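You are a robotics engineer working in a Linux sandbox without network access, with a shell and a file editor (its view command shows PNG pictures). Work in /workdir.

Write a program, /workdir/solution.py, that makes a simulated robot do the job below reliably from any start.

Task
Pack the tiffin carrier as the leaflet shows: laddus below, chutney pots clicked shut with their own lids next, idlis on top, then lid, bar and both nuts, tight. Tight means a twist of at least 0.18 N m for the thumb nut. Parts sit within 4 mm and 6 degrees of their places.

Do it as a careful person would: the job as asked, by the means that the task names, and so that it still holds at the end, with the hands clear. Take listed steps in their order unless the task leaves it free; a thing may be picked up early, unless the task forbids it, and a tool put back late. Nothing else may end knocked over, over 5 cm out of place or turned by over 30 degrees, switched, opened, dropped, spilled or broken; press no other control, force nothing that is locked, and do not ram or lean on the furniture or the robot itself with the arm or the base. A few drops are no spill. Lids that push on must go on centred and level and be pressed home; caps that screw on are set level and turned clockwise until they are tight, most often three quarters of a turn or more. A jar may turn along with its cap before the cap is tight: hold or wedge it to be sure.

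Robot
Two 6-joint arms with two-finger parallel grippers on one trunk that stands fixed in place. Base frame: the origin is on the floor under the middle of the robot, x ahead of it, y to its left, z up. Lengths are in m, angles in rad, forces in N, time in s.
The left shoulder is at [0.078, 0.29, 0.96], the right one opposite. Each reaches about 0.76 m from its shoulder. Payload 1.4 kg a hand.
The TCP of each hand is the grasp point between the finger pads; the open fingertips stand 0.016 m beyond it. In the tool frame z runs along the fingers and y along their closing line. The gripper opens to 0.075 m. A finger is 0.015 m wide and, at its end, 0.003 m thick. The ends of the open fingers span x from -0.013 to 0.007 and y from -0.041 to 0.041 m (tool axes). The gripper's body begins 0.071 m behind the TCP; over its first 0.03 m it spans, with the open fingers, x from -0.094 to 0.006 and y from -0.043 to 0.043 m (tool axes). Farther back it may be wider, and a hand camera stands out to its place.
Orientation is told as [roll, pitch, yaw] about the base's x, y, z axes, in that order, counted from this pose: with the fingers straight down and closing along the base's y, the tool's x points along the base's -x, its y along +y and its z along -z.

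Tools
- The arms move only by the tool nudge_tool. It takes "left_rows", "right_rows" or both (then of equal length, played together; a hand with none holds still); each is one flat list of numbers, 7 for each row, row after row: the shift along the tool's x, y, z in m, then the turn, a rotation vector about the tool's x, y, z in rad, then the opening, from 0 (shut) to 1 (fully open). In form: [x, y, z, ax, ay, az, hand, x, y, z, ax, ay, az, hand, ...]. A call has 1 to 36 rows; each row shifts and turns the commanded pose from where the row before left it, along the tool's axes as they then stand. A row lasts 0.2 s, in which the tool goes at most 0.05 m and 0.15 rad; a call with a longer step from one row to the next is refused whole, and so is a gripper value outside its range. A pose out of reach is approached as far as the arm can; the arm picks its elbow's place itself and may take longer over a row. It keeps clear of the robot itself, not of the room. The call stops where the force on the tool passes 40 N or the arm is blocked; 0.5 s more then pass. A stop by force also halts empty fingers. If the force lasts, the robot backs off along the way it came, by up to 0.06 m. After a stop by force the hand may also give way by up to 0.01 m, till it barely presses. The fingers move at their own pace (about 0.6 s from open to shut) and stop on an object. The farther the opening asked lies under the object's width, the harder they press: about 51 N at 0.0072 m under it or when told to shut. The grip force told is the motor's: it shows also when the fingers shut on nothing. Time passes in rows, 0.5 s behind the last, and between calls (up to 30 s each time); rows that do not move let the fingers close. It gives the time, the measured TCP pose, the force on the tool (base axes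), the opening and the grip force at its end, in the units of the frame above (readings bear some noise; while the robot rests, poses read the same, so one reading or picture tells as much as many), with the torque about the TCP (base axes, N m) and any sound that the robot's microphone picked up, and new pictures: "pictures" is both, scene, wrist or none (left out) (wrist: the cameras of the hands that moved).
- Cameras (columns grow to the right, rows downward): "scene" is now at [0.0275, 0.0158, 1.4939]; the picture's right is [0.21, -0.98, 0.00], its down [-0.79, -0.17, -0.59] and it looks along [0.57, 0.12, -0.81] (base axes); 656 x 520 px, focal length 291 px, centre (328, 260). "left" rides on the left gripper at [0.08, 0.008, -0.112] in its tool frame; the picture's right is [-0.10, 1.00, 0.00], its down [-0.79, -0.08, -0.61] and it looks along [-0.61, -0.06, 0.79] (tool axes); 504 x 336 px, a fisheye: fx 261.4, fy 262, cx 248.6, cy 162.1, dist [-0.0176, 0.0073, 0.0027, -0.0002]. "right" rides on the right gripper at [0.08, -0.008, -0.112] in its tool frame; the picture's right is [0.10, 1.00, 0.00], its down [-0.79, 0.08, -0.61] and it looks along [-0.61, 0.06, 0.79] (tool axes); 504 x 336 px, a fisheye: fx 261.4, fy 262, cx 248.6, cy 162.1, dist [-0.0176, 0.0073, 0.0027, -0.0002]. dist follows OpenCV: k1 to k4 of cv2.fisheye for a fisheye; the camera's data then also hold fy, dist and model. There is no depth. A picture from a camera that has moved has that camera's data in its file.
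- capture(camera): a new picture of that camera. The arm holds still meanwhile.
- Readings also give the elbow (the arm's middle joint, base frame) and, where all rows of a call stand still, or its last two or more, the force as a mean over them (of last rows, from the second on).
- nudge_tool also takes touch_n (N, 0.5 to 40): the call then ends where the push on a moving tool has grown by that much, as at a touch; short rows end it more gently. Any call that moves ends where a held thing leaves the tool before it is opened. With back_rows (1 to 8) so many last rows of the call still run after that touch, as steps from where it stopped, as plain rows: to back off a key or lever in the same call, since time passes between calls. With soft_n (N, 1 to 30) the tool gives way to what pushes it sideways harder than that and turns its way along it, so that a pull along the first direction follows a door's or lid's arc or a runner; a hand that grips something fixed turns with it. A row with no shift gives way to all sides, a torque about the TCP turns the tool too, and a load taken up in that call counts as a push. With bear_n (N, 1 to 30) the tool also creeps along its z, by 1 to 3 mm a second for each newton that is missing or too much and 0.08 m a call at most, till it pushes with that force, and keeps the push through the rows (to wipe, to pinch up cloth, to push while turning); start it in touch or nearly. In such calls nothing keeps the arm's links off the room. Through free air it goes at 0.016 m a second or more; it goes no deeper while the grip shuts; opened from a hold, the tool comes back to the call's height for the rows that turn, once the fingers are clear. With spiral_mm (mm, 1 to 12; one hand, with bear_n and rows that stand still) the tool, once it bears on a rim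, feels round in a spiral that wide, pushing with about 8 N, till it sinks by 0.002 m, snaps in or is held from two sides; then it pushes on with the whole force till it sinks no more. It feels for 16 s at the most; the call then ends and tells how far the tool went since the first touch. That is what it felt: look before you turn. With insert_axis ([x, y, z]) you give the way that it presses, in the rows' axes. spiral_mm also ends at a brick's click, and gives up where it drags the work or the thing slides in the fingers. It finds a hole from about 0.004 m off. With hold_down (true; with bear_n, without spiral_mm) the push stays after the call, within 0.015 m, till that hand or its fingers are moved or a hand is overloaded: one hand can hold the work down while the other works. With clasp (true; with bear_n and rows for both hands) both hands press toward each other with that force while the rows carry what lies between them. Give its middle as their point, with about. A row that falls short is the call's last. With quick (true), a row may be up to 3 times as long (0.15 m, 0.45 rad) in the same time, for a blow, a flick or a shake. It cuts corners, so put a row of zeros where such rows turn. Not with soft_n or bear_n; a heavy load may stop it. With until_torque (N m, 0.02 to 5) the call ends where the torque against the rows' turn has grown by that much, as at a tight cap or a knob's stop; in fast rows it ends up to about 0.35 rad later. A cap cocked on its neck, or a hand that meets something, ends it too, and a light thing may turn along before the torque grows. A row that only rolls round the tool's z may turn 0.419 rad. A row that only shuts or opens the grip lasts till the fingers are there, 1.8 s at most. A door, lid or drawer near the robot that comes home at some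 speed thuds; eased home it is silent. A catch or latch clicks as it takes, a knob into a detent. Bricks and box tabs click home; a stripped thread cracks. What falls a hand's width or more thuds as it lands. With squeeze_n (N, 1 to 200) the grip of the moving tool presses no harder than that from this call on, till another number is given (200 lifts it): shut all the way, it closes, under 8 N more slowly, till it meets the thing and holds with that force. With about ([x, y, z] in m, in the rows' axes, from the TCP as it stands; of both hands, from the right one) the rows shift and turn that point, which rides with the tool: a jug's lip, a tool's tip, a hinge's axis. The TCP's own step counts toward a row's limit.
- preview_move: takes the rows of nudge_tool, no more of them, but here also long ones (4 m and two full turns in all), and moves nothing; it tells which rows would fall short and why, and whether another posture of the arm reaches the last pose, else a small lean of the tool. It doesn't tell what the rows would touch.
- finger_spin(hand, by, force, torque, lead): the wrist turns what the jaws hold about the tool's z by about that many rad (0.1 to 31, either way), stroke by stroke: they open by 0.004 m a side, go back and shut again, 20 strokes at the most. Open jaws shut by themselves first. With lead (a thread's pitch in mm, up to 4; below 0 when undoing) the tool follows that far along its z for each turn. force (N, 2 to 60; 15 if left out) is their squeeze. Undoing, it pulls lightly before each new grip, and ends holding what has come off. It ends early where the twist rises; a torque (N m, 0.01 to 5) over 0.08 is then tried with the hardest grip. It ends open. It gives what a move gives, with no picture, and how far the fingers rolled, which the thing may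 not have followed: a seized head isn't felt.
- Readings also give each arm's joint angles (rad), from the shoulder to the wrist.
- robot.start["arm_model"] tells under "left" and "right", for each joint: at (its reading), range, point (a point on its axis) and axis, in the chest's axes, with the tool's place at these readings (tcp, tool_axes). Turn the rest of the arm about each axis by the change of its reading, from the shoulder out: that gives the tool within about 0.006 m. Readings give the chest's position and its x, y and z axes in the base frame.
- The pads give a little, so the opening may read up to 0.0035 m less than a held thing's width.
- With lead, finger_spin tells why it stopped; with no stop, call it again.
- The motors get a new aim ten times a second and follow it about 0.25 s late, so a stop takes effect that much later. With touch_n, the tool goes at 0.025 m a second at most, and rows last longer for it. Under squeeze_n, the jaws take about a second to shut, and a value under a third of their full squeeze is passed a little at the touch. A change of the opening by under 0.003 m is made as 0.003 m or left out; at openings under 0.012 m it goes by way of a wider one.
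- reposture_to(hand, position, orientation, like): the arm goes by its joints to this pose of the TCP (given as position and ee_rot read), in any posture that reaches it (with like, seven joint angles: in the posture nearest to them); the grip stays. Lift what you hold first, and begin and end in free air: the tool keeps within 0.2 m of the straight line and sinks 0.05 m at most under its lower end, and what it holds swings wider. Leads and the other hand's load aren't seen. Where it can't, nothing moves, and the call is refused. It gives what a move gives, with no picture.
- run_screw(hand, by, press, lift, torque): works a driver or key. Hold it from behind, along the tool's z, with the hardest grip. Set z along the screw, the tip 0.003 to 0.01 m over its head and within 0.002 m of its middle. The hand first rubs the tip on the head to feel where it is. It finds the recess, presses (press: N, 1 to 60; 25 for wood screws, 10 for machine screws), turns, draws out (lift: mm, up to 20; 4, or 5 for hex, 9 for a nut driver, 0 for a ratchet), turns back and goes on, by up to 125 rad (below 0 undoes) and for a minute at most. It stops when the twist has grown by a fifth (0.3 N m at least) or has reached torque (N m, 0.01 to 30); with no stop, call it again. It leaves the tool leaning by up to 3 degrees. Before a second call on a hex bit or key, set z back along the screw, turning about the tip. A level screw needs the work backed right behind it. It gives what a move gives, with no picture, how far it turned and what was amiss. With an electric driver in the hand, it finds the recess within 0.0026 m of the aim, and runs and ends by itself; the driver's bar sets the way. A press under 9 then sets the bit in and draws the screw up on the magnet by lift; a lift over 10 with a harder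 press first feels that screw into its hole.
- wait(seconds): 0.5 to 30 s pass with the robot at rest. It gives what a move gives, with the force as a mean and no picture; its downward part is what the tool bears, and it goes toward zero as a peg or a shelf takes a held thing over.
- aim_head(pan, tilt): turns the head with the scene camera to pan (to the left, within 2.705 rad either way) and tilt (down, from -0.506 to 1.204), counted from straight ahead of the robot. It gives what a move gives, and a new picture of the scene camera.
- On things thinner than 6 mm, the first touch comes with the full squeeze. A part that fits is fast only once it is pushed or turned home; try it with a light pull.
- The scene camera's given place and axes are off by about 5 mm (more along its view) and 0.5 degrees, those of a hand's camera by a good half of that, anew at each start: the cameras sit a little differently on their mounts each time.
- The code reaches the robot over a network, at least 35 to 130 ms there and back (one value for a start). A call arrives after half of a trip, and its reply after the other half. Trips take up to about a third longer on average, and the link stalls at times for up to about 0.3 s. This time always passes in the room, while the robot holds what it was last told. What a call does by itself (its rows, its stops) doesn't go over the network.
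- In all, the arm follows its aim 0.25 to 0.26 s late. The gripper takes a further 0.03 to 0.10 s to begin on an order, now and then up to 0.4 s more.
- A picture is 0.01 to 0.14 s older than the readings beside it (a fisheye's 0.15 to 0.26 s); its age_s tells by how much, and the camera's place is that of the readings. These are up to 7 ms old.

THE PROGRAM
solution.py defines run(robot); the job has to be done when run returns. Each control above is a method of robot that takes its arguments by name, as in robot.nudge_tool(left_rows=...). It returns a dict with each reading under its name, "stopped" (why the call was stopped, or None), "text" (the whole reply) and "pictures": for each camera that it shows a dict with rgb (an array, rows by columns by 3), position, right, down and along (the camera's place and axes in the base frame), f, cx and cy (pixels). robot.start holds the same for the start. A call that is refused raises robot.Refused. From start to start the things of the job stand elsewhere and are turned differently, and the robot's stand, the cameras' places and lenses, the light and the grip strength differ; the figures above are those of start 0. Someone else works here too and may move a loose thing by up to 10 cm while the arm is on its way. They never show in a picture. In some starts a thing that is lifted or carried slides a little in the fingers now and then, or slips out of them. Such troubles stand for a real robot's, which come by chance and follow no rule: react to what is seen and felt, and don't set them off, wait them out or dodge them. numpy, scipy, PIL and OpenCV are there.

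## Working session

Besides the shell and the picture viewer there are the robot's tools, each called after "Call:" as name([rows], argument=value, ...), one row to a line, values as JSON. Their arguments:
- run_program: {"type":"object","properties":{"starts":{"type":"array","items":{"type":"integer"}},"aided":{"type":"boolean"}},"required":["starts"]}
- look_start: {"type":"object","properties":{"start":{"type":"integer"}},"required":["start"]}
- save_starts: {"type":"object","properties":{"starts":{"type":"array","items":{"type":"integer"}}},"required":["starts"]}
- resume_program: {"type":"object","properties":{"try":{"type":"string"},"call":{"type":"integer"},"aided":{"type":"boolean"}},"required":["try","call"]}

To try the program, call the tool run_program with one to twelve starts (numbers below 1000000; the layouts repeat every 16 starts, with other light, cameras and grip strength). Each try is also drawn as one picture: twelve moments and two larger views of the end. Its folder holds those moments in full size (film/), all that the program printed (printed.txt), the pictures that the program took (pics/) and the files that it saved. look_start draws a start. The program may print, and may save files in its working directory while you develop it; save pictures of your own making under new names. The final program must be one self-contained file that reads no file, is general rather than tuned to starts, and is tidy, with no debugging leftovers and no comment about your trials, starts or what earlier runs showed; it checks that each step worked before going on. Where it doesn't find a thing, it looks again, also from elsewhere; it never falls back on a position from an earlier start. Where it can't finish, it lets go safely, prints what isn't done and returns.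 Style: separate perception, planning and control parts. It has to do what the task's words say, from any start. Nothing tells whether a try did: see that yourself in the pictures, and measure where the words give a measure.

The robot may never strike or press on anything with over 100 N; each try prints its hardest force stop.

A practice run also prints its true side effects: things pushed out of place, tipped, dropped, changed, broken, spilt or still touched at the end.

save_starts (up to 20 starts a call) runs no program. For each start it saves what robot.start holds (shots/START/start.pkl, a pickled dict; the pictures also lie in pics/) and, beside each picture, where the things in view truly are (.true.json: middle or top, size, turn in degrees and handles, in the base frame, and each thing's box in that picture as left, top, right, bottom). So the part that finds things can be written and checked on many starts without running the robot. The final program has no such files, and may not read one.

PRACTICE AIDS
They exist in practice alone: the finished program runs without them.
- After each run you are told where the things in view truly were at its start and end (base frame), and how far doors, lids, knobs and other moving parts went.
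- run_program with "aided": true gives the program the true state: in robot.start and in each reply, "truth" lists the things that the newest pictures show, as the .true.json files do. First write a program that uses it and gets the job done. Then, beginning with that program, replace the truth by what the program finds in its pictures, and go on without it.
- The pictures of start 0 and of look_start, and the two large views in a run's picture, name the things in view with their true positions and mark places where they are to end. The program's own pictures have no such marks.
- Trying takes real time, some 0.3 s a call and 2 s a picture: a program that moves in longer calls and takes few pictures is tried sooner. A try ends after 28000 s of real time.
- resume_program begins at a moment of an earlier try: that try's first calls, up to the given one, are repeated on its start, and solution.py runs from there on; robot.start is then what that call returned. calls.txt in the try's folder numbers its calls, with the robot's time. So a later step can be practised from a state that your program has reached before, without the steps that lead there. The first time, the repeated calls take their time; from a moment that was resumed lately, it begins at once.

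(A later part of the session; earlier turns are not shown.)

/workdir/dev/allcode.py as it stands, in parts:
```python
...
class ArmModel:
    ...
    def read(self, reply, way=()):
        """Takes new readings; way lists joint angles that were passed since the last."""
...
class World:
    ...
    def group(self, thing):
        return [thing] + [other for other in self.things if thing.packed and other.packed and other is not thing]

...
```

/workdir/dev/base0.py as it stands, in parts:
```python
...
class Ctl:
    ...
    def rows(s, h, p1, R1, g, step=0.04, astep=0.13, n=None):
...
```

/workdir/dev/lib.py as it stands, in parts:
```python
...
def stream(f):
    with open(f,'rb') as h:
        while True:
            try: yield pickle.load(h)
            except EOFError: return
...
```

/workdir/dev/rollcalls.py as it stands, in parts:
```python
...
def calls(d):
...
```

```bash
cd /workdir && cat > dev/phase.py <<'E'
# run-length listing of calls from a checkpoint on, with laddu mean place, tilts
exec(open('/workdir/dev/lib.py').read())
import re
d='/workdir/runs/'+sys.argv[1]; log=open(d+'/log.txt').read()
cks={int(m.group(2)):int(m.group(1)) for m in re.finditer(r'\[(\d+)\] CHECKPOINT (\d+)',log)}
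a,b=cks.get(int(sys.argv[2]),0),cks.get(int(sys.argv[3]),1e9); op={'left':1,'right':1}; clk=0; last=None; rows_=[]
for n,name,kw,r in stream(d+'/calls.pkl'):
    clk=r.get('clock',clk); kind=name[:4]; hand='-'
    if name=='nudge_tool':
        key=[k for k in kw if k.endswith('_rows')][0]; hand=key[:-5]; rows=np.reshape(kw[key],(-1,7)); o=rows[-1,6]
        kind='spin' if 'until_torque' in kw else 'pinch' if o==0 and op[hand]>0 else 'open' if o>0 and op[hand]==0 else ('wind' if len(rows)==2 else 'relax' if len(rows)==1 else 'move')+('S' if o==0 else '')
        op[hand]=o
    if not a<n<=b: continue
    T=r.get('truth') or []; f=[x for x in T if x['name']=='tiffin frame']; L=sorted([x for x in T if x['name']=='laddu'],key=lambda x:x['centre'][:2])
    s='%s %s'%([x['tilt'] for x in L],np.round(np.mean([x['centre'][:2] for x in L],0)*1e3,1) if L else '')+(' F%s y%d t%s'%(np.round(np.array(f[0]['centre'][:2])*1e3),f[0]['yaw'],''.join(str(x['tilt']) for x in T if x['name'] in('divided tin','pot tin','tiffin lid','carrying bar','tiffin frame'))) if f else '')
    key=(hand[0]+kind+('!' if r.get('stopped') else '')) if op['left']==0 or op['right']==0 or kind=='open' else 'free'
    if rows_ and rows_[-1][1]==key: rows_[-1][2:]=rows_[-1][2]+1,clk,s if T else rows_[-1][4]
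    else: rows_.append([n,key,1,clk,s])
t0=rows_[0][3]
for n,key,c,t,s in rows_: print(n,'%-8s x%-2d %5.1f'%(key,c,t-t0),s)
E
python3 dev/phase.py 032_start32 25 26; python3 dev/phase.py 031_start61 25 26
```

```text
943 -repo    x1    0.0 [29, 15, 22, 24] [407. 110.] F[408. 103.] y-43 t000000
944 lrelaxS  x1    0.8 [29, 15, 22, 24] [407. 110.] F[408. 103.] y-43 t000000
945 lopen    x1    2.0 [29, 15, 22, 24] [407. 110.] F[408. 103.] y-43 t000000
946 free     x11  26.7 [29, 15, 22, 24] [407. 110.] F[408. 103.] y-43 t000000
957 lpinch   x1   27.9 [29, 15, 22, 24] [407. 110.] F[408. 103.] y-43 t000000
958 rrelax   x1   28.8 [29, 15, 22, 24] [407. 110.] F[408. 103.] y-43 t000000
959 rwind    x1   29.8 [29, 15, 22, 24] [407. 110.] F[408. 103.] y-43 t000000
960 rmove    x1   35.7 [29, 15, 22, 24] [407. 110.] F[408. 103.] y-43 t000000
961 -capt    x1   35.7 [29, 15, 22, 24] [407. 110.] F[408. 103.] y-43 t000000
962 rmove    x1   38.7 [29, 15, 22, 24] [407. 110.] F[408. 103.] y-43 t000000
963 -capt    x1   38.7 [29, 15, 22, 24] [407. 110.] F[408. 103.] y-43 t000000
964 rmove    x1   40.2 [29, 15, 22, 24] [407. 110.] F[408. 103.] y-43 t000000
965 rwind    x6   46.2 [29, 15, 22, 24] [407. 110.] F[408. 103.] y-43 t000000
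971 rrelax   x1   47.0 [29, 15, 22, 24] [407. 110.] F[408. 103.] y-43 t000000
972 rpinch   x1   48.2 [29, 15, 22, 24] [407. 110.] F[408. 103.] y-43 t000000
973 rwindS   x50  98.4 [32, 33, 21, 22] [403.5 105.5] F[406. 100.] y-48 t111111
1023 rrelaxS  x2  100.0 [32, 33, 21, 22] [403.5 105.8] F[406. 100.] y-48 t111111
1025 ropen    x1  101.2 [32, 33, 21, 22] [403.5 105.8] F[406. 100.] y-48 t111111
1026 rmove    x1  103.8 [32, 33, 21, 22] [403.2 106. ] F[406. 100.] y-48 t111111
1027 rrelax   x1  104.8 [32, 33, 21, 22] [403.2 106.2] F[406. 100.] y-48 t111111
1028 rwind    x1  105.8 [32, 33, 21, 22] [403.  106.2] F[406. 100.] y-48 t111111
1029 rmove    x1  112.7 [33, 32, 21, 22] [403.  106.2] F[406. 100.] y-48 t000001
1030 -capt    x1  112.7 [33, 32, 21, 22] [403.  106.2] F[406. 100.] y-48 t000001
1031 rmove    x1  115.9 [33, 32, 21, 22] [403.  106.2] F[406. 100.] y-48 t000001
1032 -capt    x1  115.9 [33, 32, 21, 22] [403.  106.2] F[406. 100.] y-48 t000000
1033 rmove    x3  119.9 [33, 32, 21, 22] [403.  106.2] F[406. 100.] y-48 t000000
1036 rpinch   x1  121.1 [33, 32, 21, 21] [403. 106.] F[406.  99.] y-48 t000000
1037 lrelaxS  x1  121.8 [33, 32, 21, 22] [403.  106.2] F[406.  99.] y-48 t000000
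1038 lopen    x1  123.2 [33, 32, 21, 22] [402.8 106. ] F[406.  99.] y-48 t000000
1039 lmove    x1  126.1 [33, 32, 21, 22] [402.8 106. ] F[406.  99.] y-48 t000000
1040 lrelax   x1  127.1 [33, 32, 21, 22] [402.8 105.8] F[406.  99.] y-48 t000000
1041 lwind    x1  128.1 [33, 32, 21, 21] [402.8 105.8] F[406.  99.] y-48 t000000
1042 lmove    x1  133.6 [33, 32, 21, 21] [403.  105.8] F[406.  99.] y-48 t000000
1043 -capt    x1  133.6 [33, 32, 21, 21] [403.  105.8] F[406.  99.] y-48 t000000
1044 lmove    x1  136.5 [33, 32, 21, 21] [403.  105.8] F[406.  99.] y-48 t000000
1045 -capt    x1  136.5 [33, 32, 21, 21] [403.  105.8] F[406.  99.] y-48 t000000
1046 lmove    x1  138.0 [33, 32, 21, 21] [403.  105.8] F[406.  99.] y-48 t000000
1047 lwind    x6  144.0 [33, 32, 21, 21] [403.  105.8] F[406.  99.] y-48 t000000
1053 lrelax   x1  144.8 [33, 32, 21, 21] [403.  105.8] F[406.  99.] y-48 t000000
1054 lpinch   x1  146.0 [33, 32, 21, 21] [403.  105.8] F[406.  99.] y-48 t000000
1055 lwindS   x3  149.0 [33, 32, 21, 22] [402.8 106. ] F[406.  99.] y-48 t000000
1058 lrelaxS  x1  149.8 [33, 32, 21, 22] [402.8 106. ] F[406.  99.] y-48 t000000
837 -repo    x1    0.0 [0, 7, 5, 2] [319. 120.] F[319. 121.] y-33 t000000
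838 lrelaxS  x1    0.9 [0, 7, 5, 2] [319. 120.] F[319. 121.] y-33 t000000
839 lopen    x1    2.1 [0, 7, 5, 2] [319. 120.] F[319. 121.] y-33 t000000
840 free     x10  27.6 [0, 7, 5, 2] [319. 120.] F[319. 121.] y-33 t000000
850 lpinch   x1   28.8 [0, 7, 5, 2] [319. 120.] F[319. 121.] y-33 t000000
851 rrelax   x1   29.9 [0, 7, 5, 2] [319. 120.] F[319. 121.] y-33 t000000
852 rwind    x1   30.9 [0, 7, 5, 2] [318.8 120. ] F[319. 121.] y-33 t000000
853 rmove    x1   37.5 [0, 7, 5, 2] [318.8 120.2] F[319. 121.] y-33 t000000
854 -capt    x1   37.5 [0, 7, 5, 2] [318.8 120.2] F[319. 121.] y-33 t000000
855 rmove    x1   40.5 [0, 7, 5, 2] [318.8 120.2] F[319. 121.] y-33 t000000
856 -capt    x1   40.5 [0, 7, 5, 2] [318.8 120.2] F[319. 121.] y-33 t000000
857 rmove    x2   43.3 [0, 7, 5, 2] [318.8 120.2] F[319. 121.] y-33 t000000
859 rwind    x6   49.6 [0, 7, 5, 2] [318.8 120.2] F[319. 121.] y-33 t000000
865 rrelax   x1   50.4 [0, 7, 5, 2] [318.8 120.2] F[319. 121.] y-33 t000000
866 rpinch   x1   51.6 [0, 7, 5, 2] [318.8 120. ] F[319. 121.] y-33 t000000
867 rwindS   x46  98.5 [3, 9, 8, 3] [317.8 116. ] F[319. 117.] y-38 t111111
913 rrelaxS  x2  100.2 [3, 10, 9, 3] [317.8 116. ] F[319. 117.] y-38 t111111
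915 ropen    x1  101.6 [4, 11, 9, 4] [317.5 116. ] F[319. 117.] y-37 t000001
916 rmove    x1  104.4 [5, 12, 10, 5] [317.2 116.5] F[319. 118.] y-37 t000000
917 rrelax   x1  105.5 [5, 12, 10, 5] [317.  116.7] F[319. 118.] y-37 t000000
918 rwind    x1  106.5 [5, 12, 10, 5] [317.  116.7] F[319. 118.] y-37 t000000
919 rmove    x1  113.4 [6, 13, 11, 6] [316.5 117. ] F[319. 118.] y-37 t000000
920 -capt    x1  113.4 [6, 13, 11, 6] [316.5 117. ] F[319. 118.] y-37 t000000
921 rmove    x1  116.5 [6, 13, 11, 6] [316.5 117. ] F[319. 118.] y-37 t000000
922 -capt    x1  116.5 [6, 13, 11, 6] [316.5 117. ] F[319. 118.] y-37 t000000
923 rmove    x2  119.2 [6, 13, 11, 6] [316.5 117. ] F[319. 118.] y-37 t000000
925 rpinch   x1  120.4 [6, 13, 11, 6] [316.5 117. ] F[319. 118.] y-37 t000000
926 lrelaxS  x1  121.2 [6, 13, 11, 6] [316.5 117. ] F[319. 118.] y-37 t000000
927 lopen    x1  122.4 [6, 13, 11, 6] [316.5 117. ] F[319. 118.] y-37 t000000
928 lmove    x1  125.3 [6, 13, 11, 6] [316.5 117. ] F[319. 118.] y-37 t000000
929 lrelax   x1  126.3 [6, 13, 11, 6] [316.5 117. ] F[319. 118.] y-37 t000000
930 lwind    x1  127.3 [6, 13, 11, 6] [316.5 117. ] F[319. 118.] y-37 t000000
931 lmove    x1  132.5 [6, 13, 11, 6] [316.5 117. ] F[319. 118.] y-37 t000000
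932 -capt    x1  132.5 [6, 13, 11, 6] [316.5 117. ] F[319. 118.] y-37 t000000
933 lmove    x1  135.5 [6, 13, 11, 6] [316.5 117. ] F[319. 118.] y-37 t000000
934 -capt    x1  135.5 [6, 13, 11, 6] [316.5 117. ] F[319. 118.] y-37 t000000
935 lwind    x6  141.9 [6, 13, 11, 6] [316.5 117. ] F[319. 118.] y-37 t000000
941 lrelax   x1  142.7 [6, 13, 11, 6] [316.5 117. ] F[319. 118.] y-37 t000000
942 lpinch   x1  143.9 [6, 13, 11, 6] [316.5 117. ] F[319. 118.] y-37 t000000
943 lwindS   x4  148.0 [6, 13, 11, 6] [316.5 117. ] F[319. 118.] y-37 t000000
947 lrelaxS  x1  148.8 [6, 13, 11, 6] [316.5 117. ] F[319. 118.] y-37 t000000
```

```bash
cd /workdir && for d in runs/031* runs/032*; do b=$(basename $d); echo -n "$b "; python3 dev/phase.py $b 25 26 2>/dev/null| grep windS | awk '{printf "%s%s(%s) ", substr($2,1,1),$3,$NF}'; echo -n " || "; grep -A400 "STEP 24" $d/log.txt | grep "  spin -\|STEP 2[56]" | sed 's/.*STEP \(2.\).*/#\1/; s/.*spin \(-[0-9.]*\) of \(-[0-9.]*\).*twist \([-0-9.]*\).*/\1\/\2t\3/' | tr '\n' ' '; echo; done 2>&1 | cut -c1-250; cat dev/twists.py | cut -c1-250; grep -n "SQUEEZE" src/b_arm.py src/a_geometry.py
```

```text
031_start19 rx3(t000000) lx44(t000000) rx3(t000000)  || -3.15/-3.15t0.11 -1.43/-3.15t-0.19 #25 -3.15/-3.15t0.12 -2.21/-3.15t-0.22 #26 
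031_start20 rx14(t000000) lx50(t000000) lx4(t000000) rx3(t000000)  || -3.14/-3.15t0.16 -3.15/-3.15t0.17 -3.15/-3.15t0.09 -1.71/-3.15t-0.13 #25 -3.15/-3.15t0.13 -1.56/-3.15t-0.20 #26 
031_start33 rx4(t000000) lx37(t000000) rx3(t000000)  || -2.95/-2.95t0.16 -2.95/-2.95t0.16 -2.95/-2.95t0.16 -2.95/-2.95t0.18 -1.87/-2.95t-0.17 #25 -2.94/-2.95t0.11 -2.99/-3.00t0.25 -0.69/-3.05t-0.21 #26 
031_start34 rx37(t000000) lx3(t000000)  || -3.15/-3.15t0.17 -3.14/-3.15t0.15 -1.63/-3.15t-0.15 #25 -3.15/-3.15t0.16 -3.15/-3.15t0.22 -1.74/-3.15t-0.25 #26 
031_start36 rx50(t000000) lx3(t000000)  || -3.14/-3.15t0.15 -3.15/-3.15t0.13 -1.56/-3.15t-0.13 #25 -3.14/-3.15t0.11 -3.14/-3.15t0.16 -1.59/-3.15t-0.17 #26 
031_start38 rx31(t000000) lx2(t000000)  || -2.74/-2.90t-0.13 #25 -2.94/-2.95t0.14 -2.94/-2.95t0.11 -2.57/-2.95t-0.23 #26 
031_start40 rx3(t000000) lx34(t000000) rx4(t000000)  || -3.14/-3.15t0.14 -3.15/-3.15t0.14 -1.63/-3.15t-0.14 #25 -2.32/-3.15t-0.17 #26 
031_start43 rx44(t000000) lx3(t000000)  || -2.74/-2.75t0.16 -2.79/-2.80t0.19 -2.08/-2.80t-0.10 #25 -2.54/-2.55t0.18 -2.15/-2.75t-0.24 #26 
031_start45 rx50(t000000) rx9(t000000) lx4(t000000)  || -3.15/-3.15t0.10 -1.65/-3.15t-0.17 #25 -3.14/-3.15t0.12 -2.42/-3.15t-0.15 #26 
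031_start48 rx10(t000000) lx6(t000000)  || -0.29/-2.70t-0.29 #25 -0.05/-3.15t-0.13 #26 
031_start56 rx3(t000000) lx22(t000000) rx3(t000000)  || -3.14/-3.15t0.12 -1.50/-3.15t-0.22 #25 -3.14/-3.15t0.19 -2.13/-3.15t-0.15 #26 
031_start61 rx46(t111111) lx4(t000000)  || -3.15/-3.15t0.14 -1.58/-3.15t-0.20 #25 -3.14/-3.15t0.15 -2.12/-3.15t-0.27 #26 
032_start10 rx15(t000000) lx40(t000000) rx3(t000000)  || -3.15/-3.15t0.15 -1.25/-3.15t-0.19 #25 -3.14/-3.15t0.17 -1.44/-3.15t-0.23 #26 -0.41/-0.41t0.12 -0.37/-0.37t0.17 
032_start12 rx31(t000001) lx3(t000000)  || -2.54/-2.55t0.17 -1.30/-2.55t-0.16 #25 -2.69/-2.70t0.23 -2.66/-2.70t-0.25 #26 -0.41/-0.41t0.11 -0.37/-0.38t0.13 
032_start14 rx46(t000000) lx8(t000000)  || -3.15/-3.15t0.17 -3.15/-3.15t0.17 -1.59/-3.15t-0.20 #25 -3.14/-3.15t0.12 -3.14/-3.15t0.14 -1.56/-3.15t-0.23 #26 -0.40/-0.40t0.10 -0.36/-0.36t0.14 
032_start15 rx4(t000000) lx50(t000000) lx3(t000000) rx3(t000000)  || -3.14/-3.15t0.17 -1.59/-3.15t-0.12 #25 -1.84/-1.85t0.18 -1.84/-1.85t0.18 -1.90/-1.90t0.21 -1.01/-1.85t-0.22 #26 -0.01/-0.02t0.11 
032_start21 rx3(t000000) lx46(t000000) rx3(t000000)  || -3.15/-3.15t0.12 -3.15/-3.15t0.16 -1.45/-3.15t-0.17 #25 -2.24/-3.15t-0.21 #26 
032_start23 rx4(t000000) lx49(t000000) rx3(t000000)  || -3.14/-3.15t0.17 -3.15/-3.15t0.15 -3.14/-3.15t0.19 -1.60/-3.15t-0.13 #25 -3.16/-3.15t0.16 -1.47/-3.15t-0.21 #26 -0.03/-0.02t0.11 
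032_start32 rx50(t111111) lx3(t000000)  || -0.50/-2.50t-0.32 #25 -0.32/-3.15t-0.14 #26 -0.42/-0.42t0.09 
032_start41  || 
032_start42 rx10(t000000) lx44(t000000) rx3(t000000)  || -3.15/-3.15t0.18 -3.15/-3.15t0.10 -1.30/-3.15t-0.21 #25 -3.14/-3.15t0.16 -1.34/-3.15t-0.22 #26 -0.46/-0.46t0.10 -0.35/-0.35t0.11 
032_start44 rx50(t000000) rx9(t000000) lx3(t000000)  || -1.13/-2.60t-0.11 #25 -2.59/-2.60t0.14 -2.70/-2.70t0.24 -2.49/-2.50t0.20 -1.90/-2.50t-0.24 #26 -0.41/-0.41t0.09 -0.36/-0.36t0.16 
032_start46 rx38(t000000) lx3(t000000)  || -3.15/-3.15t0.18 -3.15/-3.15t0.17 -1.58/-3.15t-0.14 #25 -3.14/-3.15t0.13 -3.15/-3.15t0.14 -3.14/-3.15t0.15 -1.63/-3.15t-0.21 #26 -0.43/-0.42t0.10 
032_start47 rx12(t000000) lx34(t000000) rx3(t000000)  || -3.14/-3.15t0.17 -1.24/-3.15t-0.15 #25 -1.36/-1.80t-0.23 #26 
exec(open('/workdir/dev/lib.py').read())
import re
for d in sorted(glob.glob('/workdir/runs/%s*'%sys.argv[1]))[int(sys.argv[2]):int(sys.argv[3])]:
    log=open(d+'/log.txt').read(); st={int(b):int(a) for a,b in re.findall(r'\[(\d+)\] STEP (\d+)',log)}
    print(d[-7:]); cur=None; seqs=[]
    for n,name,kw,r in stream(d+'/calls.pkl'):
        if n<=st[26]: continue
        h=[x for x in HANDS if x+'_rows' in kw]
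        ok=name=='nudge_tool' and len(kw[h[0]+'_rows'])==14 and np.abs(kw[h[0]+'_rows'][3:6]).max()>.005 and np.abs(kw[h[0]+'_rows'][7:13]).max()<2e-4
        if not ok: cur=None; continue
        h=h[0]; T=hand_pose([*r[h+'_position'],*r[h+'_ee_rot']]); shut=kw[h+'_rows'][6]==0
        if cur is None: cur=[h,shut,[]]; seqs.append(cur)
        lever=-T[:3,:3]@np.array([0,0,.013]); tw=r[h+'_torque'][2]+np.cross(lever,r[h+'_ft_force'])[2]
        cur[2].append((r[h+'_ee_rot'][2],tw))
    idle=0
    for h,shut,v in seqs:
        v=np.array(v)
        if not shut: idle=v[2:,1].mean() if len(v)>2 else idle; continue
        print('  ',h[0],'idle %.2f'%idle,'n',len(v),' '.join('%.0f:%.2f'%(np.degrees(v[0,0]-a),t-idle) for a,t in v[::-1][::max(1,len(v)//12)][::-1]))
src/b_arm.py:8:FULL_SQUEEZE, LIGHT_SQUEEZE, SOFT_SQUEEZE = 200, 12, 3
```

```bash
cd /workdir && python3 dev/twists.py 031 0 12 | cut -c1-170; grep -n "SLIDE =\|CLEAR_SHARE" src/e_world.py | head -3
```

```text
start19
   r idle 0.11 n 3 0:0.17 1:0.30 2:0.33
   l idle 0.13 n 44 1:0.20 6:0.14 10:0.16 14:0.17 18:0.18 22:0.19 26:0.21 31:0.23 35:0.22 39:0.26 43:0.25 48:0.28 52:0.26 56:0.26 60:0.32
   r idle 0.11 n 3 0:0.19 0:0.44 1:0.56
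start20
   r idle 0.12 n 14 0:0.20 1:0.18 2:0.25 4:0.26 5:0.25 7:0.27 8:0.23 9:0.31 10:0.30 12:0.28 13:0.29 14:0.29 16:0.32 17:0.35
   l idle 0.12 n 50 1:0.13 7:0.12 12:0.11 18:0.16 24:0.20 30:0.20 35:0.22 41:0.24 47:0.25 52:0.23 58:0.28 64:0.27 69:0.30
   l idle 0.11 n 4 0:0.23 1:0.30 2:0.34 4:0.36
   r idle 0.12 n 3 0:0.19 1:0.43 1:0.44
start33
   r idle 0.14 n 4 0:0.17 1:0.27 2:0.30 3:0.36
   l idle 0.11 n 37 0:0.13 4:0.14 8:0.16 12:0.20 16:0.23 20:0.22 25:0.23 29:0.24 33:0.28 37:0.25 41:0.24 46:0.27 50:0.31
   r idle 0.13 n 3 0:0.19 0:0.40 1:0.45
start34
   r idle 0.14 n 37 0:0.11 4:0.14 9:0.21 13:0.18 17:0.26 21:0.22 25:0.22 29:0.27 34:0.23 38:0.29 42:0.27 46:0.30 50:0.31
   l idle 0.13 n 3 0:0.21 0:0.38 1:0.50
start36
   r idle 0.13 n 50 1:0.11 7:0.17 13:0.16 18:0.20 24:0.19 30:0.21 35:0.21 41:0.25 46:0.24 52:0.26 58:0.29 63:0.26 69:0.35
   l idle 0.11 n 3 0:0.27 0:0.47 1:0.53
start38
   r idle 0.12 n 31 0:0.12 3:0.16 5:0.19 8:0.21 11:0.22 14:0.23 16:0.22 19:0.26 22:0.25 25:0.24 28:0.27 30:0.27 33:0.24 36:0.28 39:0.31 41:0.31
   l idle 0.12 n 2 0:0.31 0:0.47
start40
   r idle 0.13 n 3 0:0.23 1:0.35 2:0.32
   l idle 0.11 n 34 1:0.17 4:0.17 7:0.24 10:0.22 12:0.22 15:0.25 18:0.27 21:0.23 24:0.25 26:0.29 29:0.28 32:0.27 35:0.27 38:0.26 40:0.27 43:0.28 46:0.31
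   r idle 0.11 n 4 0:0.23 1:0.30 3:0.29 4:0.30
start43
   r idle 0.14 n 44 1:0.19 6:0.21 10:0.22 14:0.21 18:0.19 23:0.24 27:0.25 31:0.23 35:0.22 39:0.24 44:0.26 48:0.26 52:0.26 56:0.25 60:0.33
   l idle 0.12 n 3 0:0.22 0:0.37 1:0.50
start45
   r idle 0.15 n 50 2:0.17 7:0.17 13:0.08 19:0.14 24:0.18 30:0.17 36:0.14 42:0.14 48:0.13 53:0.10 59:0.09 65:0.14 71:0.10
   r idle 0.17 n 9 0:0.02 1:0.05 3:0.09 4:0.10 5:0.18 6:0.26 7:0.26 8:0.34 10:0.34
   l idle 0.13 n 4 0:0.23 1:0.28 2:0.37 3:0.38
start48
   r idle 0.17 n 10 0:0.09 1:0.06 3:0.08 4:0.09 6:0.08 7:0.09 8:0.11 9:0.17 11:0.39 11:0.43
   l idle 0.13 n 6 0:0.14 1:0.24 2:0.28 3:0.28 4:0.35 6:0.34
start56
   r idle 0.13 n 3 0:0.17 1:0.33 2:0.39
   l idle 0.10 n 22 0:0.14 1:0.25 3:0.25 4:0.24 5:0.29 7:0.20 8:0.28 10:0.28 11:0.30 12:0.33 14:0.29 15:0.29 17:0.30 18:0.29 19:0.30 21:0.30 22:0.28 24:0.29 25:0.28 26:0.
   r idle 0.14 n 3 0:0.09 0:0.44 1:0.55
start61
   r idle 0.20 n 46 0:0.11 4:0.19 9:0.12 13:0.23 17:0.18 22:0.18 25:0.25 30:0.20 34:0.26 39:0.23 43:0.23 47:0.26 51:0.25 55:0.25 60:0.29 64:0.30
   l idle 0.13 n 4 0:0.19 0:0.30 2:0.39 3:0.46
8:GOOD_SHARE, CLEAR_SHARE = 0.5, 0.7      # of a part's edges that lie where they should
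9:SLIDE = np.array([0.0006, 0.0001, 0.0006, 0.008, 0.015, 0.008])     # of a thing in the fingers, between two looks
287:            if thing.holder and sighting.share < CLEAR_SHARE:
```

```bash
cd /workdir && export OMP_NUM_THREADS=1 OPENBLAS_NUM_THREADS=1; time python3 dev/foodstat.py 031 032 | cut -c1-200; cat dev/laddus.py | cut -c1-240
```

```text
laddu own 92 true mean [-0.45 -0.13] sd [1.63 1.15] >3: 8 >4: 5 tilt>6: 11 est-true mean [0.07 0.17] sd [0.94 0.79]
laddu four 92 true mean [-0.33 -0.16] sd [1.51 1.32] >3: 7 >4: 5 tilt>6: 10 est-true mean [-0.08  0.02] sd [1.03 1.1 ]
laddu bar 92 true mean [-0.37  0.01] sd [1.52 1.31] >3: 9 >4: 4 tilt>6: 10
laddu run down 92 true mean [-0.79  0.9 ] sd [1.82 2.38] >3: 24 >4: 18 tilt>6: 35
laddu end 92 true mean [-0.97  1.21] sd [2.48 2.47] >3: 35 >4: 24 tilt>6: 45
idli own 92 true mean [-0.06 -0.39] sd [0.96 1.16] >3: 1 >4: 0 tilt>6: 0 est-true mean [0.18 0.64] sd [0.83 1.22]
idli four 92 true mean [-0.04 -0.41] sd [0.98 1.16] >3: 1 >4: 0 tilt>6: 0 est-true mean [0.21 0.07] sd [0.73 0.79]
idli bar 92 true mean [ 0.07 -0.43] sd [0.92 1.15] >3: 3 >4: 0 tilt>6: 0
idli run down 92 true mean [ 0.04 -0.41] sd [1.04 1.21] >3: 2 >4: 0 tilt>6: 0
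idli end 92 true mean [-0.07 -0.37] sd [1.09 1.27] >3: 3 >4: 1 tilt>6: 0
031_start19 l2.0/2.3/3.0 l0.7/1.1/0.7 l1.5/1.1/0.7 l0.7/0.7/1.3 i3.1/3.2/3.1 i1.2/1.2/0.6 i1.9/1.9/1.9 i2.4/2.4/1.4 
031_start20 l3.0/3.5/2.2 l2.0/0.7/0.3 l0.3/1.3/1.6 l0.7/0.7/1.2 i1.4/1.4/1.1 i1.2/1.2/0.9 i1.4/1.4/2.5 i1.1/1.1/1.6 
031_start33 l0.9/0.9/0.9 l2.7/2.7/1.4 l0.3/0.3/1.8 l1.3/1.3/2.2 i1.7/1.7/2.2 i1.3/1.3/0.8 i1.0/1.0/0.9 i1.2/1.2/0.9 
031_start34 l0.9/0.9/1.1 l3.0/3.0/4.9 l0.1/0.1/2.6 l0.1/0.1/2.3 i0.9/0.9/0.3 i0.1/0.1/1.3 i2.1/2.1/1.3 i0.1/0.1/0.3 BAD
031_start36 l1.3/1.3/2.5 l0.8/0.8/3.0 l0.4/0.4/2.8 l0.8/0.8/2.2 i1.8/1.8/2.2 i0.4/0.4/0.8 i1.3/1.3/1.4 i1.9/1.9/2.2 
031_start38 l0.6/2.0/3.2 l2.0/1.6/4.4 l1.3/2.2/2.2 l1.3/1.3/3.4 i1.9/1.9/2.1 i2.6/2.6/4.0 i2.8/2.8/2.6 i1.6/1.6/1.6 BAD
031_start40 l8.8/6.7/9.3 l1.1/1.1/5.0 l2.4/2.4/5.8 l0.8/0.8/7.5 i2.1/2.1/2.5 i1.2/1.2/1.2 i0.3/0.3/1.4 i1.7/1.7/1.8 BAD
031_start43 l2.6/2.6/3.0 l0.7/0.7/2.1 l1.6/1.6/0.6 l2.9/2.9/1.6 i1.6/2.2/2.0 i0.8/0.8/0.6 i0.7/0.7/0.7 i0.7/0.7/0.7 
031_start45 l0.4/0.4/1.7 l0.8/0.8/2.1 l1.8/1.7/2.8 l0.4/0.4/1.6 i1.2/1.2/1.9 i1.2/1.2/1.1 i2.6/2.6/1.4 i2.0/2.0/1.7 
031_start48 l3.6/4.1/9.5 l4.0/2.4/5.0 l2.8/2.4/6.0 l1.7/1.7/6.0 i0.4/1.0/2.4 i2.2/2.0/2.7 i0.0/0.0/1.9 i0.0/0.0/1.8 BAD
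031_start56 l0.4/0.4/1.4 l2.5/2.5/2.0 l2.4/2.4/3.2 l1.1/1.1/2.2 i1.2/1.2/2.3 i2.1/2.1/1.0 i0.4/0.4/1.0 i0.4/0.4/1.0 
031_start61 l0.4/0.4/2.7 l2.4/2.4/5.6 l1.5/1.5/3.4 l1.3/1.3/2.5 i2.9/2.9/2.0 i2.0/2.0/2.4 i0.9/0.9/0.6 i1.2/1.2/1.5 BAD
032_start10 l0.7/1.2/1.4 l5.1/5.1/3.7 l1.1/1.1/1.0 l1.1/1.1/1.7 i0.3/1.3/2.2 i2.1/2.1/1.7 i0.3/0.3/1.0 i2.1/2.1/1.7 
032_start12 l0.3/0.3/4.5 l2.1/2.1/7.4 l0.3/0.3/4.7 l1.1/1.1/4.6 i2.8/2.8/3.1 i1.5/1.5/1.3 i2.2/2.2/2.7 i0.8/0.8/0.1 BAD
032_start14 l0.8/0.8/2.1 l2.2/2.2/4.4 l1.2/1.2/2.3 l0.8/0.8/2.2 i2.2/1.2/2.1 i2.0/1.8/1.9 i1.1/1.1/1.1 i1.1/1.1/1.1 BAD
032_start15 l2.0/1.2/2.9 l2.3/2.5/0.7 l0.3/0.7/1.0 l0.7/0.7/1.0 i1.6/1.6/1.3 i0.3/0.3/1.0 i2.4/2.4/2.4 i1.6/1.6/1.0 
032_start21 l2.6/2.6/0.7 l5.2/5.3/5.1 l1.2/0.3/1.2 l0.8/0.8/0.8 i1.4/1.4/1.7 i1.4/1.4/1.7 i1.7/1.7/1.6 i0.8/0.8/1.3 BAD
032_start23 l1.5/1.1/2.1 l2.2/2.1/3.4 l4.4/7.3/6.2 l0.9/0.9/2.0 i2.1/2.1/2.6 i1.4/1.4/1.9 i1.4/1.4/1.1 i1.9/1.9/1.2 BAD
032_start32 l4.0/4.0/7.3 l1.1/1.1/11.4 l1.4/1.8/5.9 l1.1/1.1/10.3 i1.1/1.1/1.2 i1.8/1.4/1.2 i2.6/2.6/2.4 i1.4/1.4/1.2 BAD
032_start42 l0.9/0.9/2.2 l1.1/1.1/1.3 l0.9/0.9/1.3 l0.3/0.3/1.0 i0.9/0.9/0.7 i1.1/1.1/1.6 i1.6/1.6/2.1 i1.9/1.9/2.0 
032_start44 l1.9/1.9/4.6 l1.2/1.2/4.5 l2.4/2.4/1.3 l1.5/1.5/3.0 i2.4/2.4/2.2 i0.7/0.4/1.4 i1.0/1.0/1.2 i1.3/1.3/1.1 BAD
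032_start46 l1.7/1.7/2.0 l0.3/0.3/3.2 l0.3/0.3/3.4 l0.8/0.8/3.1 i0.3/0.3/1.7 i0.3/0.3/1.1 i0.3/0.3/1.7 i1.1/1.1/1.3 
032_start47 l1.3/2.2/3.2 l2.3/1.5/1.8 l0.9/0.1/0.6 l0.1/0.1/1.2 i1.0/1.9/0.6 i1.1/1.6/1.2 i1.3/1.9/2.7 i0.6/0.6/0.6 
# laddu offsets from the quarters' middles (mm), by step, from the truth of aided runs
exec(open('/workdir/dev/lib.py').read())
import re
for d in sorted(glob.glob('/workdir/runs/%s*'%sys.argv[1])):
    steps=[(int(m.group(1)),int(m.group(2))) for m in re.finditer(r'\[(\d+)\] STEP (\d+)',open(d+'/log.txt').read())]
    last={}; out=[]; F=None
    for n,name,kw,r in stream(d+'/calls.pkl'):
        T=r.get('truth')
        if not T: continue
        f=[x for x in T if x['name']=='tiffin frame']
        if not f: continue
        F=flat_pose(*f[0]['centre'][:2],.74,np.radians(f[0]['yaw']))
        st=max([s for k,s in steps if k<n],default=0)
        for x in T:
            if x['name'] in ('laddu','idli'):
                p=apply(inverse(F),x['centre'])
                if np.hypot(*p[:2])<.05 and (p[2]<.0335 if x['name']=='laddu' else p[2]<.118):
                    key=(x['name'][0],*np.sign(p[:2]).astype(int)); off=(np.abs(p[:2])-.0228)*1e3
                    if key not in last or np.hypot(*(off-last[key]))>1.5:
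                        out.append('%s%+d%+d@%d/%d(%.0f,%.0f,t%d)'%(*key,st,n,*off,x['tilt'])); last[key]=off
    print(d[-11:],' '.join(out))
real	0m19.184s
user	0m16.222s
sys	0m2.143s
```

```bash
cd /workdir && cat src/e_world.py
```

```text
# =====================================================================================
# Perception 2: the world. One Kalman filter holds the errors of both arms, of the scene
# camera and of every thing's pose, so each picture calibrates the robot as well.
# =====================================================================================

HANDS = ("left", "right")
CELL = 0.002
GOOD_SHARE, CLEAR_SHARE = 0.5, 0.7      # of a part's edges that lie where they should
SLIDE = np.array([0.0006, 0.0001, 0.0006, 0.008, 0.015, 0.008])     # of a thing in the fingers, between two looks


def other_hand(hand):
    return HANDS[1 - HANDS.index(hand)]


def on_level(shift, yaw):
    """Spread of a pose that may change only by sliding on a level top."""
    return np.array([shift, shift, 0.0, 0.0, 0.0, yaw])


def all_round(shift, angle):
    return np.array([shift] * 3 + [angle] * 3)


def first_spread(part):
    spread = on_level(0.004, 0.08 if part.period else 0.0)
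    spread[2] = LADDU_CUP if isinstance(part, Laddu) else 0.0
    return spread


def is_over(T, thing):
    return np.hypot(*(T - thing.pose)[:2, 3]) < thing.part.radius


def placed_cans(cans, T):
    cans = np.array(cans, float).reshape(-1, 6)
    feet = apply(T, cans[:, [0, 1, 4]])
    return np.c_[feet[:, :2], cans[:, 2:4], feet[:, 2], feet[:, 2] + cans[:, 5] - cans[:, 4]]


class Thing:
    def __init__(self, part, T, slot):
        self.part = part
        self.pose = T           # in the holder's tool frame while it is held, else in the base frame
        self.slot = slot
        self.holder = None
        self.packed = False     # moves along with the frame
        self.done = False       # is where the leaflet wants it
        self.covered = False    # no longer worth looking for
        self.home = T           # where it last stood loose
        self.lost = False
        self.sight = "unseen"   # in the last picture: "seen", "missed" or "unseen"
        self.share = 0.0
        self.credit = 0         # times seen, less times missed

    def __repr__(self):
        return self.part.name

    @property
    def opening(self):
        """Of the fingers on their way to it."""
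        return self.part.width + (self.part.release + 0.002 if self.packed else self.part.spare)


class World:
    def __init__(self, start):
        self.arms = {hand: ArmModel(start, hand) for hand in HANDS}
        self.slots = {"left": slice(0, 36), "right": slice(36, 72), "scene": slice(72, 78)}
        self.doubt = np.diag(np.r_[ArmModel.SPREAD, ArmModel.SPREAD, 0.005, 0.005, 0.008, [0.01] * 3] ** 2)
        self.scene_error = np.zeros(6)
        self.last_q = {hand: arm.q for hand, arm in self.arms.items()}
        self.gains = {camera: (np.ones(3), 0) for camera in self.slots}
        self.things = []

    # ---- state ----

    def add(self, part, T, spread):
        n = len(self.doubt)
        self.things.append(Thing(part, T, slice(n, n + 6)))
        self.doubt = np.pad(self.doubt, (0, 6))
        self.doubt[n:, n:] = np.diag(spread ** 2)
        return self.things[-1]

    def remove(self, thing):
        self.things.remove(thing)
        self.doubt[thing.slot] = 0
        self.doubt[:, thing.slot] = 0

    def state(self):
        return (self.doubt.copy(), self.scene_error, [arm.errors.copy() for arm in self.arms.values()],
                [thing.pose for thing in self.things])

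    def restore(self, state):
        """Forgets what was learnt since that state."""
        self.doubt, self.scene_error = state[0].copy(), state[1]
        for arm, errors in zip(self.arms.values(), state[2]):
            arm.errors = errors.copy()
        for thing, T in zip(self.things, state[3]):
            thing.pose = T

    def all(self, kind):
        return [thing for thing in self.things if isinstance(thing.part, kind)]

    def where(self, thing):
        return self.arms[thing.holder].tool() @ thing.pose if thing.holder else thing.pose

    def camera(self, picture):
        if picture.camera == "scene":
            return picture.stated @ small_move(self.scene_error)
        return self.arms[picture.camera].camera()

    def cans(self, without=()):
        """Bulk of the things, in the base frame."""
        things = [thing for thing in self.things if not (thing in without or thing.lost)]
        return np.vstack([np.zeros((0, 6))] + [placed_cans(thing.part.cans(), self.where(thing)) for thing in things])

    def ground(self, point):
        """Height of the tray or table under a point."""
        for tray in self.all(Tray):
            x, y, _ = np.abs(apply(inverse(tray.pose), point))
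            if x < TRAY_HALF_X and y < TRAY_HALF_Y:
                return TABLE_Z + TRAY_FLOOR
        return TABLE_Z

    def deck(self, part):
        """The carrier's uppermost tin or lid, if this part could have fallen onto it, and the height of its floor."""
        decks = [(thing, thing.pose[2, 3] + thing.part.floor) for thing in self.things
                 if thing.done and thing.part.floor and not part.period]
        return max(decks, key=lambda deck: deck[1], default=(None, None))

    def hand_motion(self, hand):
        J = np.zeros((6, len(self.doubt)))
        if hand:
            J[:, self.slots[hand]] = self.arms[hand].sensitivity()
        return J

    def camera_motion(self, picture):
        J = self.hand_motion(picture.camera if picture.camera in HANDS else None)
        last = self.slots[picture.camera].stop
        J[:, last - 6:last] = adjoint(self.camera(picture))
        return J

    def relative_motion(self, thing, motion):
        """How a thing moves (in its own frame) with the state, against something that has this motion."""
        J = adjoint(inverse(self.where(thing))) @ (self.hand_motion(thing.holder) - motion)
        J[:, thing.slot] += np.eye(6)
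        return J

    def correct(self, x):
        for hand, arm in self.arms.items():
            arm.errors = arm.errors + x[self.slots[hand]]
        self.scene_error = self.scene_error + x[self.slots["scene"]]
        for thing in self.things:
            thing.pose = thing.pose @ small_move(x[thing.slot])

    def loosen(self, things, spread, about_pose=None):
        """These things may have moved together by so much, in the axes of a pose (else of the first)."""
        about_pose = self.where(things[0]) if about_pose is None else about_pose
        G = np.zeros((len(self.doubt), 6))
        for thing in things:
            G[thing.slot] = adjoint(inverse(self.where(thing)) @ about_pose) * spread
        self.doubt += G @ G.T

    def group(self, thing):
        return [thing] + [other for other in self.things if thing.packed and other.packed and other is not thing]

    def hand_over(self, thing, holder):
        """Lets a thing ride with a hand, or with the table if the holder is None."""
        T, J = self.where(thing), self.relative_motion(thing, self.hand_motion(holder))
        self.doubt[thing.slot] = J @ self.doubt
        self.doubt[:, thing.slot] = self.doubt @ J.T
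        thing.holder = holder
        thing.pose = inverse(self.arms[holder].tool()) @ T if holder else T

    def put(self, thing, T, spread, on=None):
        """Sets a thing's pose (base frame) afresh; if it rests on another, it shares that one's doubt."""
        thing.pose, thing.holder, thing.lost = T, None, False
        thing.packed, thing.done = bool(on) or isinstance(thing.part, Frame), False
        J = np.zeros((6, len(self.doubt)))
        if on:
            J[:, on.slot] = adjoint(inverse(T) @ on.pose)
        self.doubt[thing.slot] = J @ self.doubt
        self.doubt[:, thing.slot] = self.doubt @ J.T
        self.doubt[thing.slot, thing.slot] += np.diag(spread ** 2)

    def set_down(self, thing):
        """A thing has come to stand level, about under where it left the hand."""
        T, (deck, level) = self.where(thing), self.deck(thing.part)
        if not (deck and is_over(T, deck)):
            deck, level = None, self.ground(T[:3, 3])
        self.put(thing, flat_pose(*T[:2, 3], level, yaw_of(T)), first_spread(thing.part), deck)

    def let_drift(self):
        """What the arm models do not explain changes as the arms move."""
        for hand, arm in self.arms.items():
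            keep = 0.98 * np.exp(-np.linalg.norm((arm.q - self.last_q[hand]) * [3, 3, 3, 2, 2, 1]))
            index = np.arange(len(self.doubt))[self.slots[hand]][ArmModel.DRIFT]
            arm.errors[ArmModel.DRIFT] *= keep
            self.doubt[index] *= keep
            self.doubt[:, index] *= keep
            self.doubt[index, index] += (1 - keep ** 2) * ArmModel.DRIFT_SPREAD ** 2
            self.last_q[hand] = arm.q

    # ---- pictures ----

    def develop(self, camera, shot):
        """Makes a picture of a shot: colours balanced, the robot masked out."""
        (old, weight), (new, count) = self.gains[camera], colour_gains(shot)
        if count:
            self.gains[camera] = (old * weight + new * count) / (weight + count), weight + count
        picture = Picture(camera, shot, self.gains[camera][0])
        self.let_drift()
        to_camera = inverse(self.camera(picture))
        for hand, arm in self.arms.items():
            if hand == camera:
                picture.cover(carried(to_camera @ arm.tool(), hand_spheres(arm.opening)[:-len(CAMERA_BOOM)]), 4)
            else:
                picture.cover(carried(to_camera, arm.spheres()), 5)
        return picture

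    def shown(self, picture, part, T, without):
        """Which points of a part's outline are in plain view at this pose."""
        camera = self.camera(picture)
        eye = apply(inverse(T), camera[:3, 3])
        points = joined(part.outline(eye))[0]
        seen = apply(inverse(camera) @ T, points)
        shown = (seen[:, 2] > 0.02) & (np.linalg.norm(seen, axis=1) < (1.5 if picture.camera == "scene" else 0.55))
        if (shown & picture.is_free(picture.pixel(seen))).sum() < 8:
            return np.zeros(len(points), bool)
        if part.period:
            shown &= ~hidden(points, eye, np.array(part.cans()), -0.0007)
        return shown & ~hidden(apply(T, points) + 0.0015 * EZ, camera[:3, 3], self.cans(without), 0.001)

    def observe(self, picture, tries=1):
        """Fits every known thing in the picture, the surest first, and learns from each."""
        for thing in sorted(self.things, key=lambda t: (t.holder != picture.camera, -t.part.radius)):
            thing.sight = "unseen"
            if not (thing.covered or thing.lost):
                self.track(picture, thing, tries)

    def track(self, picture, thing, tries=1):
        shown = self.shown(picture, thing.part, self.where(thing), [thing])
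        if not shown.any():
            return
        J = self.relative_motion(thing, self.camera_motion(picture))
        doubt = J @ self.doubt @ J.T + np.diag(on_level(0.001, 0.015 if thing.part.period else 0.0) ** 2)
        guess = inverse(self.camera(picture)) @ self.where(thing)
        if isinstance(thing.part, Tray) and np.trace(doubt[:3, :3]) > 0.005 ** 2:
            guess, doubt = rough_tray_pose(picture, guess, doubt)
        best, dice = None, np.random.default_rng(0)
        for attempt in range(tries):
            off = dice.multivariate_normal(np.zeros(6), doubt, check_valid="ignore") * (attempt > 0)
            sighting = Sighting(picture, thing.part, guess @ small_move(off), doubt, shown)
            if best is None or sighting.support > best.support:
                best = sighting
            if best.share > 0.8:
                break
        thing.share, thing.sight = best.share, "unseen"
        if best.expected < max(FEWEST_POINTS, 0.2 * len(shown)):
            return
        if best.share >= GOOD_SHARE:
            thing.sight = "seen"
            thing.credit += 1
            self.fuse(picture, thing, best)
        elif best.share < 0.35:
            thing.sight = "missed"
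            thing.credit -= 1

    def regain(self, picture, thing, spread, about_pose=None, sinking=False):
        """Looks for a thing in a wider range round where it should be; if sinking, it can only be lower down."""
        before, sight, share, place = self.state(), thing.sight, thing.share, self.where(thing)
        self.loosen([thing], spread, about_pose)
        self.track(picture, thing, 10)
        x, y, z = (self.where(thing) - place)[:3, 3]
        if thing.sight != "seen" or thing.share < 0.55 + 0.45 * share or sinking and -z < max(np.hypot(x, y), 0.002):
            self.restore(before)
            thing.sight, thing.share = sight, share

    def fuse(self, picture, thing, sighting):
        def linearised():
            miss = move_of(inverse(self.where(thing)) @ self.camera(picture) @ sighting.pose)
            H = sighting.rows @ self.relative_motion(thing, self.camera_motion(picture))
            return sighting.rows @ miss + sighting.rest, H, H @ self.doubt @ H.T + np.eye(len(H))

        miss, H, S = linearised()
        if miss @ np.linalg.solve(S, miss) > 30:
            if thing.holder and sighting.share < CLEAR_SHARE:
                return
            if thing.holder:
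                self.loosen([thing], 4 * SLIDE, self.arms[thing.holder].tool())
            elif thing.packed:
                self.loosen(self.group(thing), on_level(0.002, 0.02))
                self.loosen([thing], all_round(0.0005, 0.005) * (not isinstance(thing.part, Frame)))
            elif not isinstance(thing.part, Tray):
                self.loosen([thing], on_level(0.003, 0.03 if thing.part.period else 0.0))
            miss, H, S = linearised()
        noise = max(1.0, miss @ np.linalg.solve(S, miss) / 12)
        x = np.zeros(len(self.doubt))
        for _ in range(2):
            miss, H, S = linearised()
            gain = np.linalg.solve(S + (noise ** 2 - 1) * np.eye(len(H)), H @ self.doubt).T
            step = gain @ (miss + H @ x) - x
            self.correct(step)
            x += step
        self.doubt -= gain @ H @ self.doubt
        self.doubt = (self.doubt + self.doubt.T) / 2

    # ---- finding things afresh ----

    def top_view(self, picture, colour, centre, half):
        """Cells on a level through the centre: their places, which have the colour, which are in view."""
        ticks = np.arange(-half, half, CELL)
        places = (grid(ticks, ticks, [0.0]) + centre).reshape(len(ticks), len(ticks), 3)
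        seen = apply(inverse(self.camera(picture)), places)
        at = picture.pixel(seen)
        free = picture.is_free(at) & (seen[..., 2] > 0.02)
        return places, np.float32(free & picture.has_colour(at, colour)), np.float32(free)

    def find_trays(self, picture):
        """Poses of the trays that show in the picture."""
        places, purple, _ = self.top_view(picture, "purple", np.array([0.55, 0.0, TABLE_Z + TRAY_RIM]), 0.85)
        purple = cv2.morphologyEx(np.uint8(purple), cv2.MORPH_OPEN, np.ones((3, 3), np.uint8))
        labels, count = ndimage.label(ndimage.binary_closing(purple, iterations=3))
        poses = []
        for label in range(1, count + 1):
            points = np.float32(places[labels == label][:, :2])
            if len(points) * CELL ** 2 > 0.025:
                (x, y), size, angle = cv2.minAreaRect(points)
                if 0.27 < min(size) and max(size) < 0.38:
                    poses.append(flat_pose(x, y, TABLE_Z, wrap(np.radians(angle), np.pi / 2)))
        return poses

    def patches(self, picture, part, centre, half):
        """Places and turns at which a patch of the part's colour has about its shape, the best first."""
        places, coloured, free = self.top_view(picture, part.colour, centre + EZ * part.face, half + 0.09)
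        cans = np.array(part.cans(), float)
        size = int((np.abs(cans[:, 0]) + cans[:, 3]).max() / CELL) + 6
        cells = grid(*[np.arange(-size, size + 1) * CELL] * 2, [0.0])
        yaws = np.arange(0, part.period, np.pi / 18) if part.period else [0.0]
        scores = []
        for yaw in yaws:
            local = cells @ turn(EZ * yaw)
            outside = (np.linalg.norm(local[:, None, :2] - cans[:, :2], axis=2) - cans[:, 3]).min(1)
            score = 0.0
            for sign, kernel in ((1, (outside < 0) & (outside > -0.025)), (-1, (outside > 0.003) & (outside < 0.011))):
                kernel = np.float32(kernel.reshape(2 * size + 1, -1)) / kernel.sum()
                score += sign * cv2.filter2D(coloured, -1, kernel) / np.maximum(cv2.filter2D(free, -1, kernel), 0.6)
            scores.append(score)
        best = np.max(scores, 0)
        near = np.abs(places - centre)[..., :2].max(-1) < half
        peaks = np.argwhere(near & (best > 0.22) & (best >= ndimage.maximum_filter(best, 11)))
        peaks = sorted(map(tuple, peaks), key=lambda cell: -best[cell])[:10]
        return [(places[cell], yaws[np.argmax([score[cell] for score in scores])]) for cell in peaks]

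    def is_vacant(self, part, T):
        return not any(self.overlaps(part, T, other.part, other.pose) for other in self.things
                       if not (other.lost or other.holder))

    def find(self, picture, part, centre, half, level=None):
        """Poses at which a part that is not yet known shows near a place, the clearest first."""
        level_at = self.ground if level is None else lambda point: level
        found = []
        for place, yaw in self.patches(picture, part, np.r_[centre[:2], level_at(centre)], half):
            T = flat_pose(*place[:2], level_at(place), yaw)
            if not self.is_vacant(part, T):
                continue
            camera, shown = self.camera(picture), self.shown(picture, part, T, [])
            if shown.sum() < 0.4 * len(shown):
                continue
            doubt = np.diag(np.array([0.004, 0.004, 0.001, 0.004, 0.004, 0.1 if part.period else 0.0]) ** 2)
            sighting = Sighting(picture, part, inverse(camera) @ T, doubt, shown, lenient=False)
            if sighting.share > 0.6 and sighting.expected > 0.4 * len(shown) and sighting.marks >= FEWEST_POINTS:
                T = camera @ sighting.pose
                found.append((sighting.support, flat_pose(*T[:2, 3], level_at(place), yaw_of(T))))
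        return [T for _, T in sorted(found, key=lambda pair: -pair[0])]

    def refind(self, picture, thing, half=0.13, centre=None):
        """Looks for a thing that may have been moved; the carrier moves as a whole."""
        carrying, old = thing.packed and thing.part.period, thing.pose
        group = self.group(thing) if carrying else [thing]
        for member in group:
            member.lost = True
        found = self.find(picture, thing.part, old[:3, 3] if centre is None else centre, half,
                          old[2, 3] if carrying else None)
        deck, level = (None, None) if found else self.deck(thing.part)
        if deck:
            found = self.find(picture, thing.part, deck.pose[:3, 3], deck.part.radius, level)
            found = [T for T in found if is_over(T, deck)]
        for member in group:
            member.lost = False
        if found:
            new = min(found[0] @ thing.part.turns(), key=lambda T: gap(T, old)[1])
            if carrying:
                for member in group:
                    member.pose = new @ inverse(old) @ member.pose
                self.loosen(group, first_spread(thing.part))
            else:
                self.put(thing, new, first_spread(thing.part), deck)
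            self.track(picture, thing)
        return bool(found)

    @staticmethod
    def overlaps(part, T, other, other_T):
        if isinstance(other, Tray) or not -other.height + 0.005 < other_T[2, 3] - T[2, 3] < part.height - 0.005:
            return False
        return any(np.linalg.norm((apply(other_T, [x, y, 0]) - T[:3, 3])[:2]) < 0.8 * (r + part.radius)
                   for x, y, _, r, _, _ in other.cans() if not (other.height > part.height + 0.01 and r > 0.05
                                                                and T[2, 3] > other_T[2, 3] + 0.001))

    def seat_evidence(self, picture, tin):
        """Positive where a tin shows the two seats of the pots, negative where it shows dividers."""
        T = inverse(self.camera(picture)) @ self.where(tin)
        eye = inverse(T)[:3, 3]
        seats = [ring(np.array([s * SEAT_X, 0, SEAT_H]), SEAT_R, "steel", 40) for s in (1, -1)]
        walls = [line(-0.05 * a + EZ * DIVIDER_H, 0.05 * a + EZ * DIVIDER_H, b, "steel", 40)
                 for a, b in ((EX, EY), (EY, EX))]
        means = []
        for points, _, out, _ in (joined(seats), joined(walls)):
            strength, free = picture.line_strength(apply(T, points), out @ T[:3, :3].T)
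            free &= ~hidden(points, eye, np.array(tin.part.cans()), 0.001)
            if free.sum() < 20:
                return 0.0
            means.append(np.median(strength[free]))
        return float(means[0] - means[1])
```

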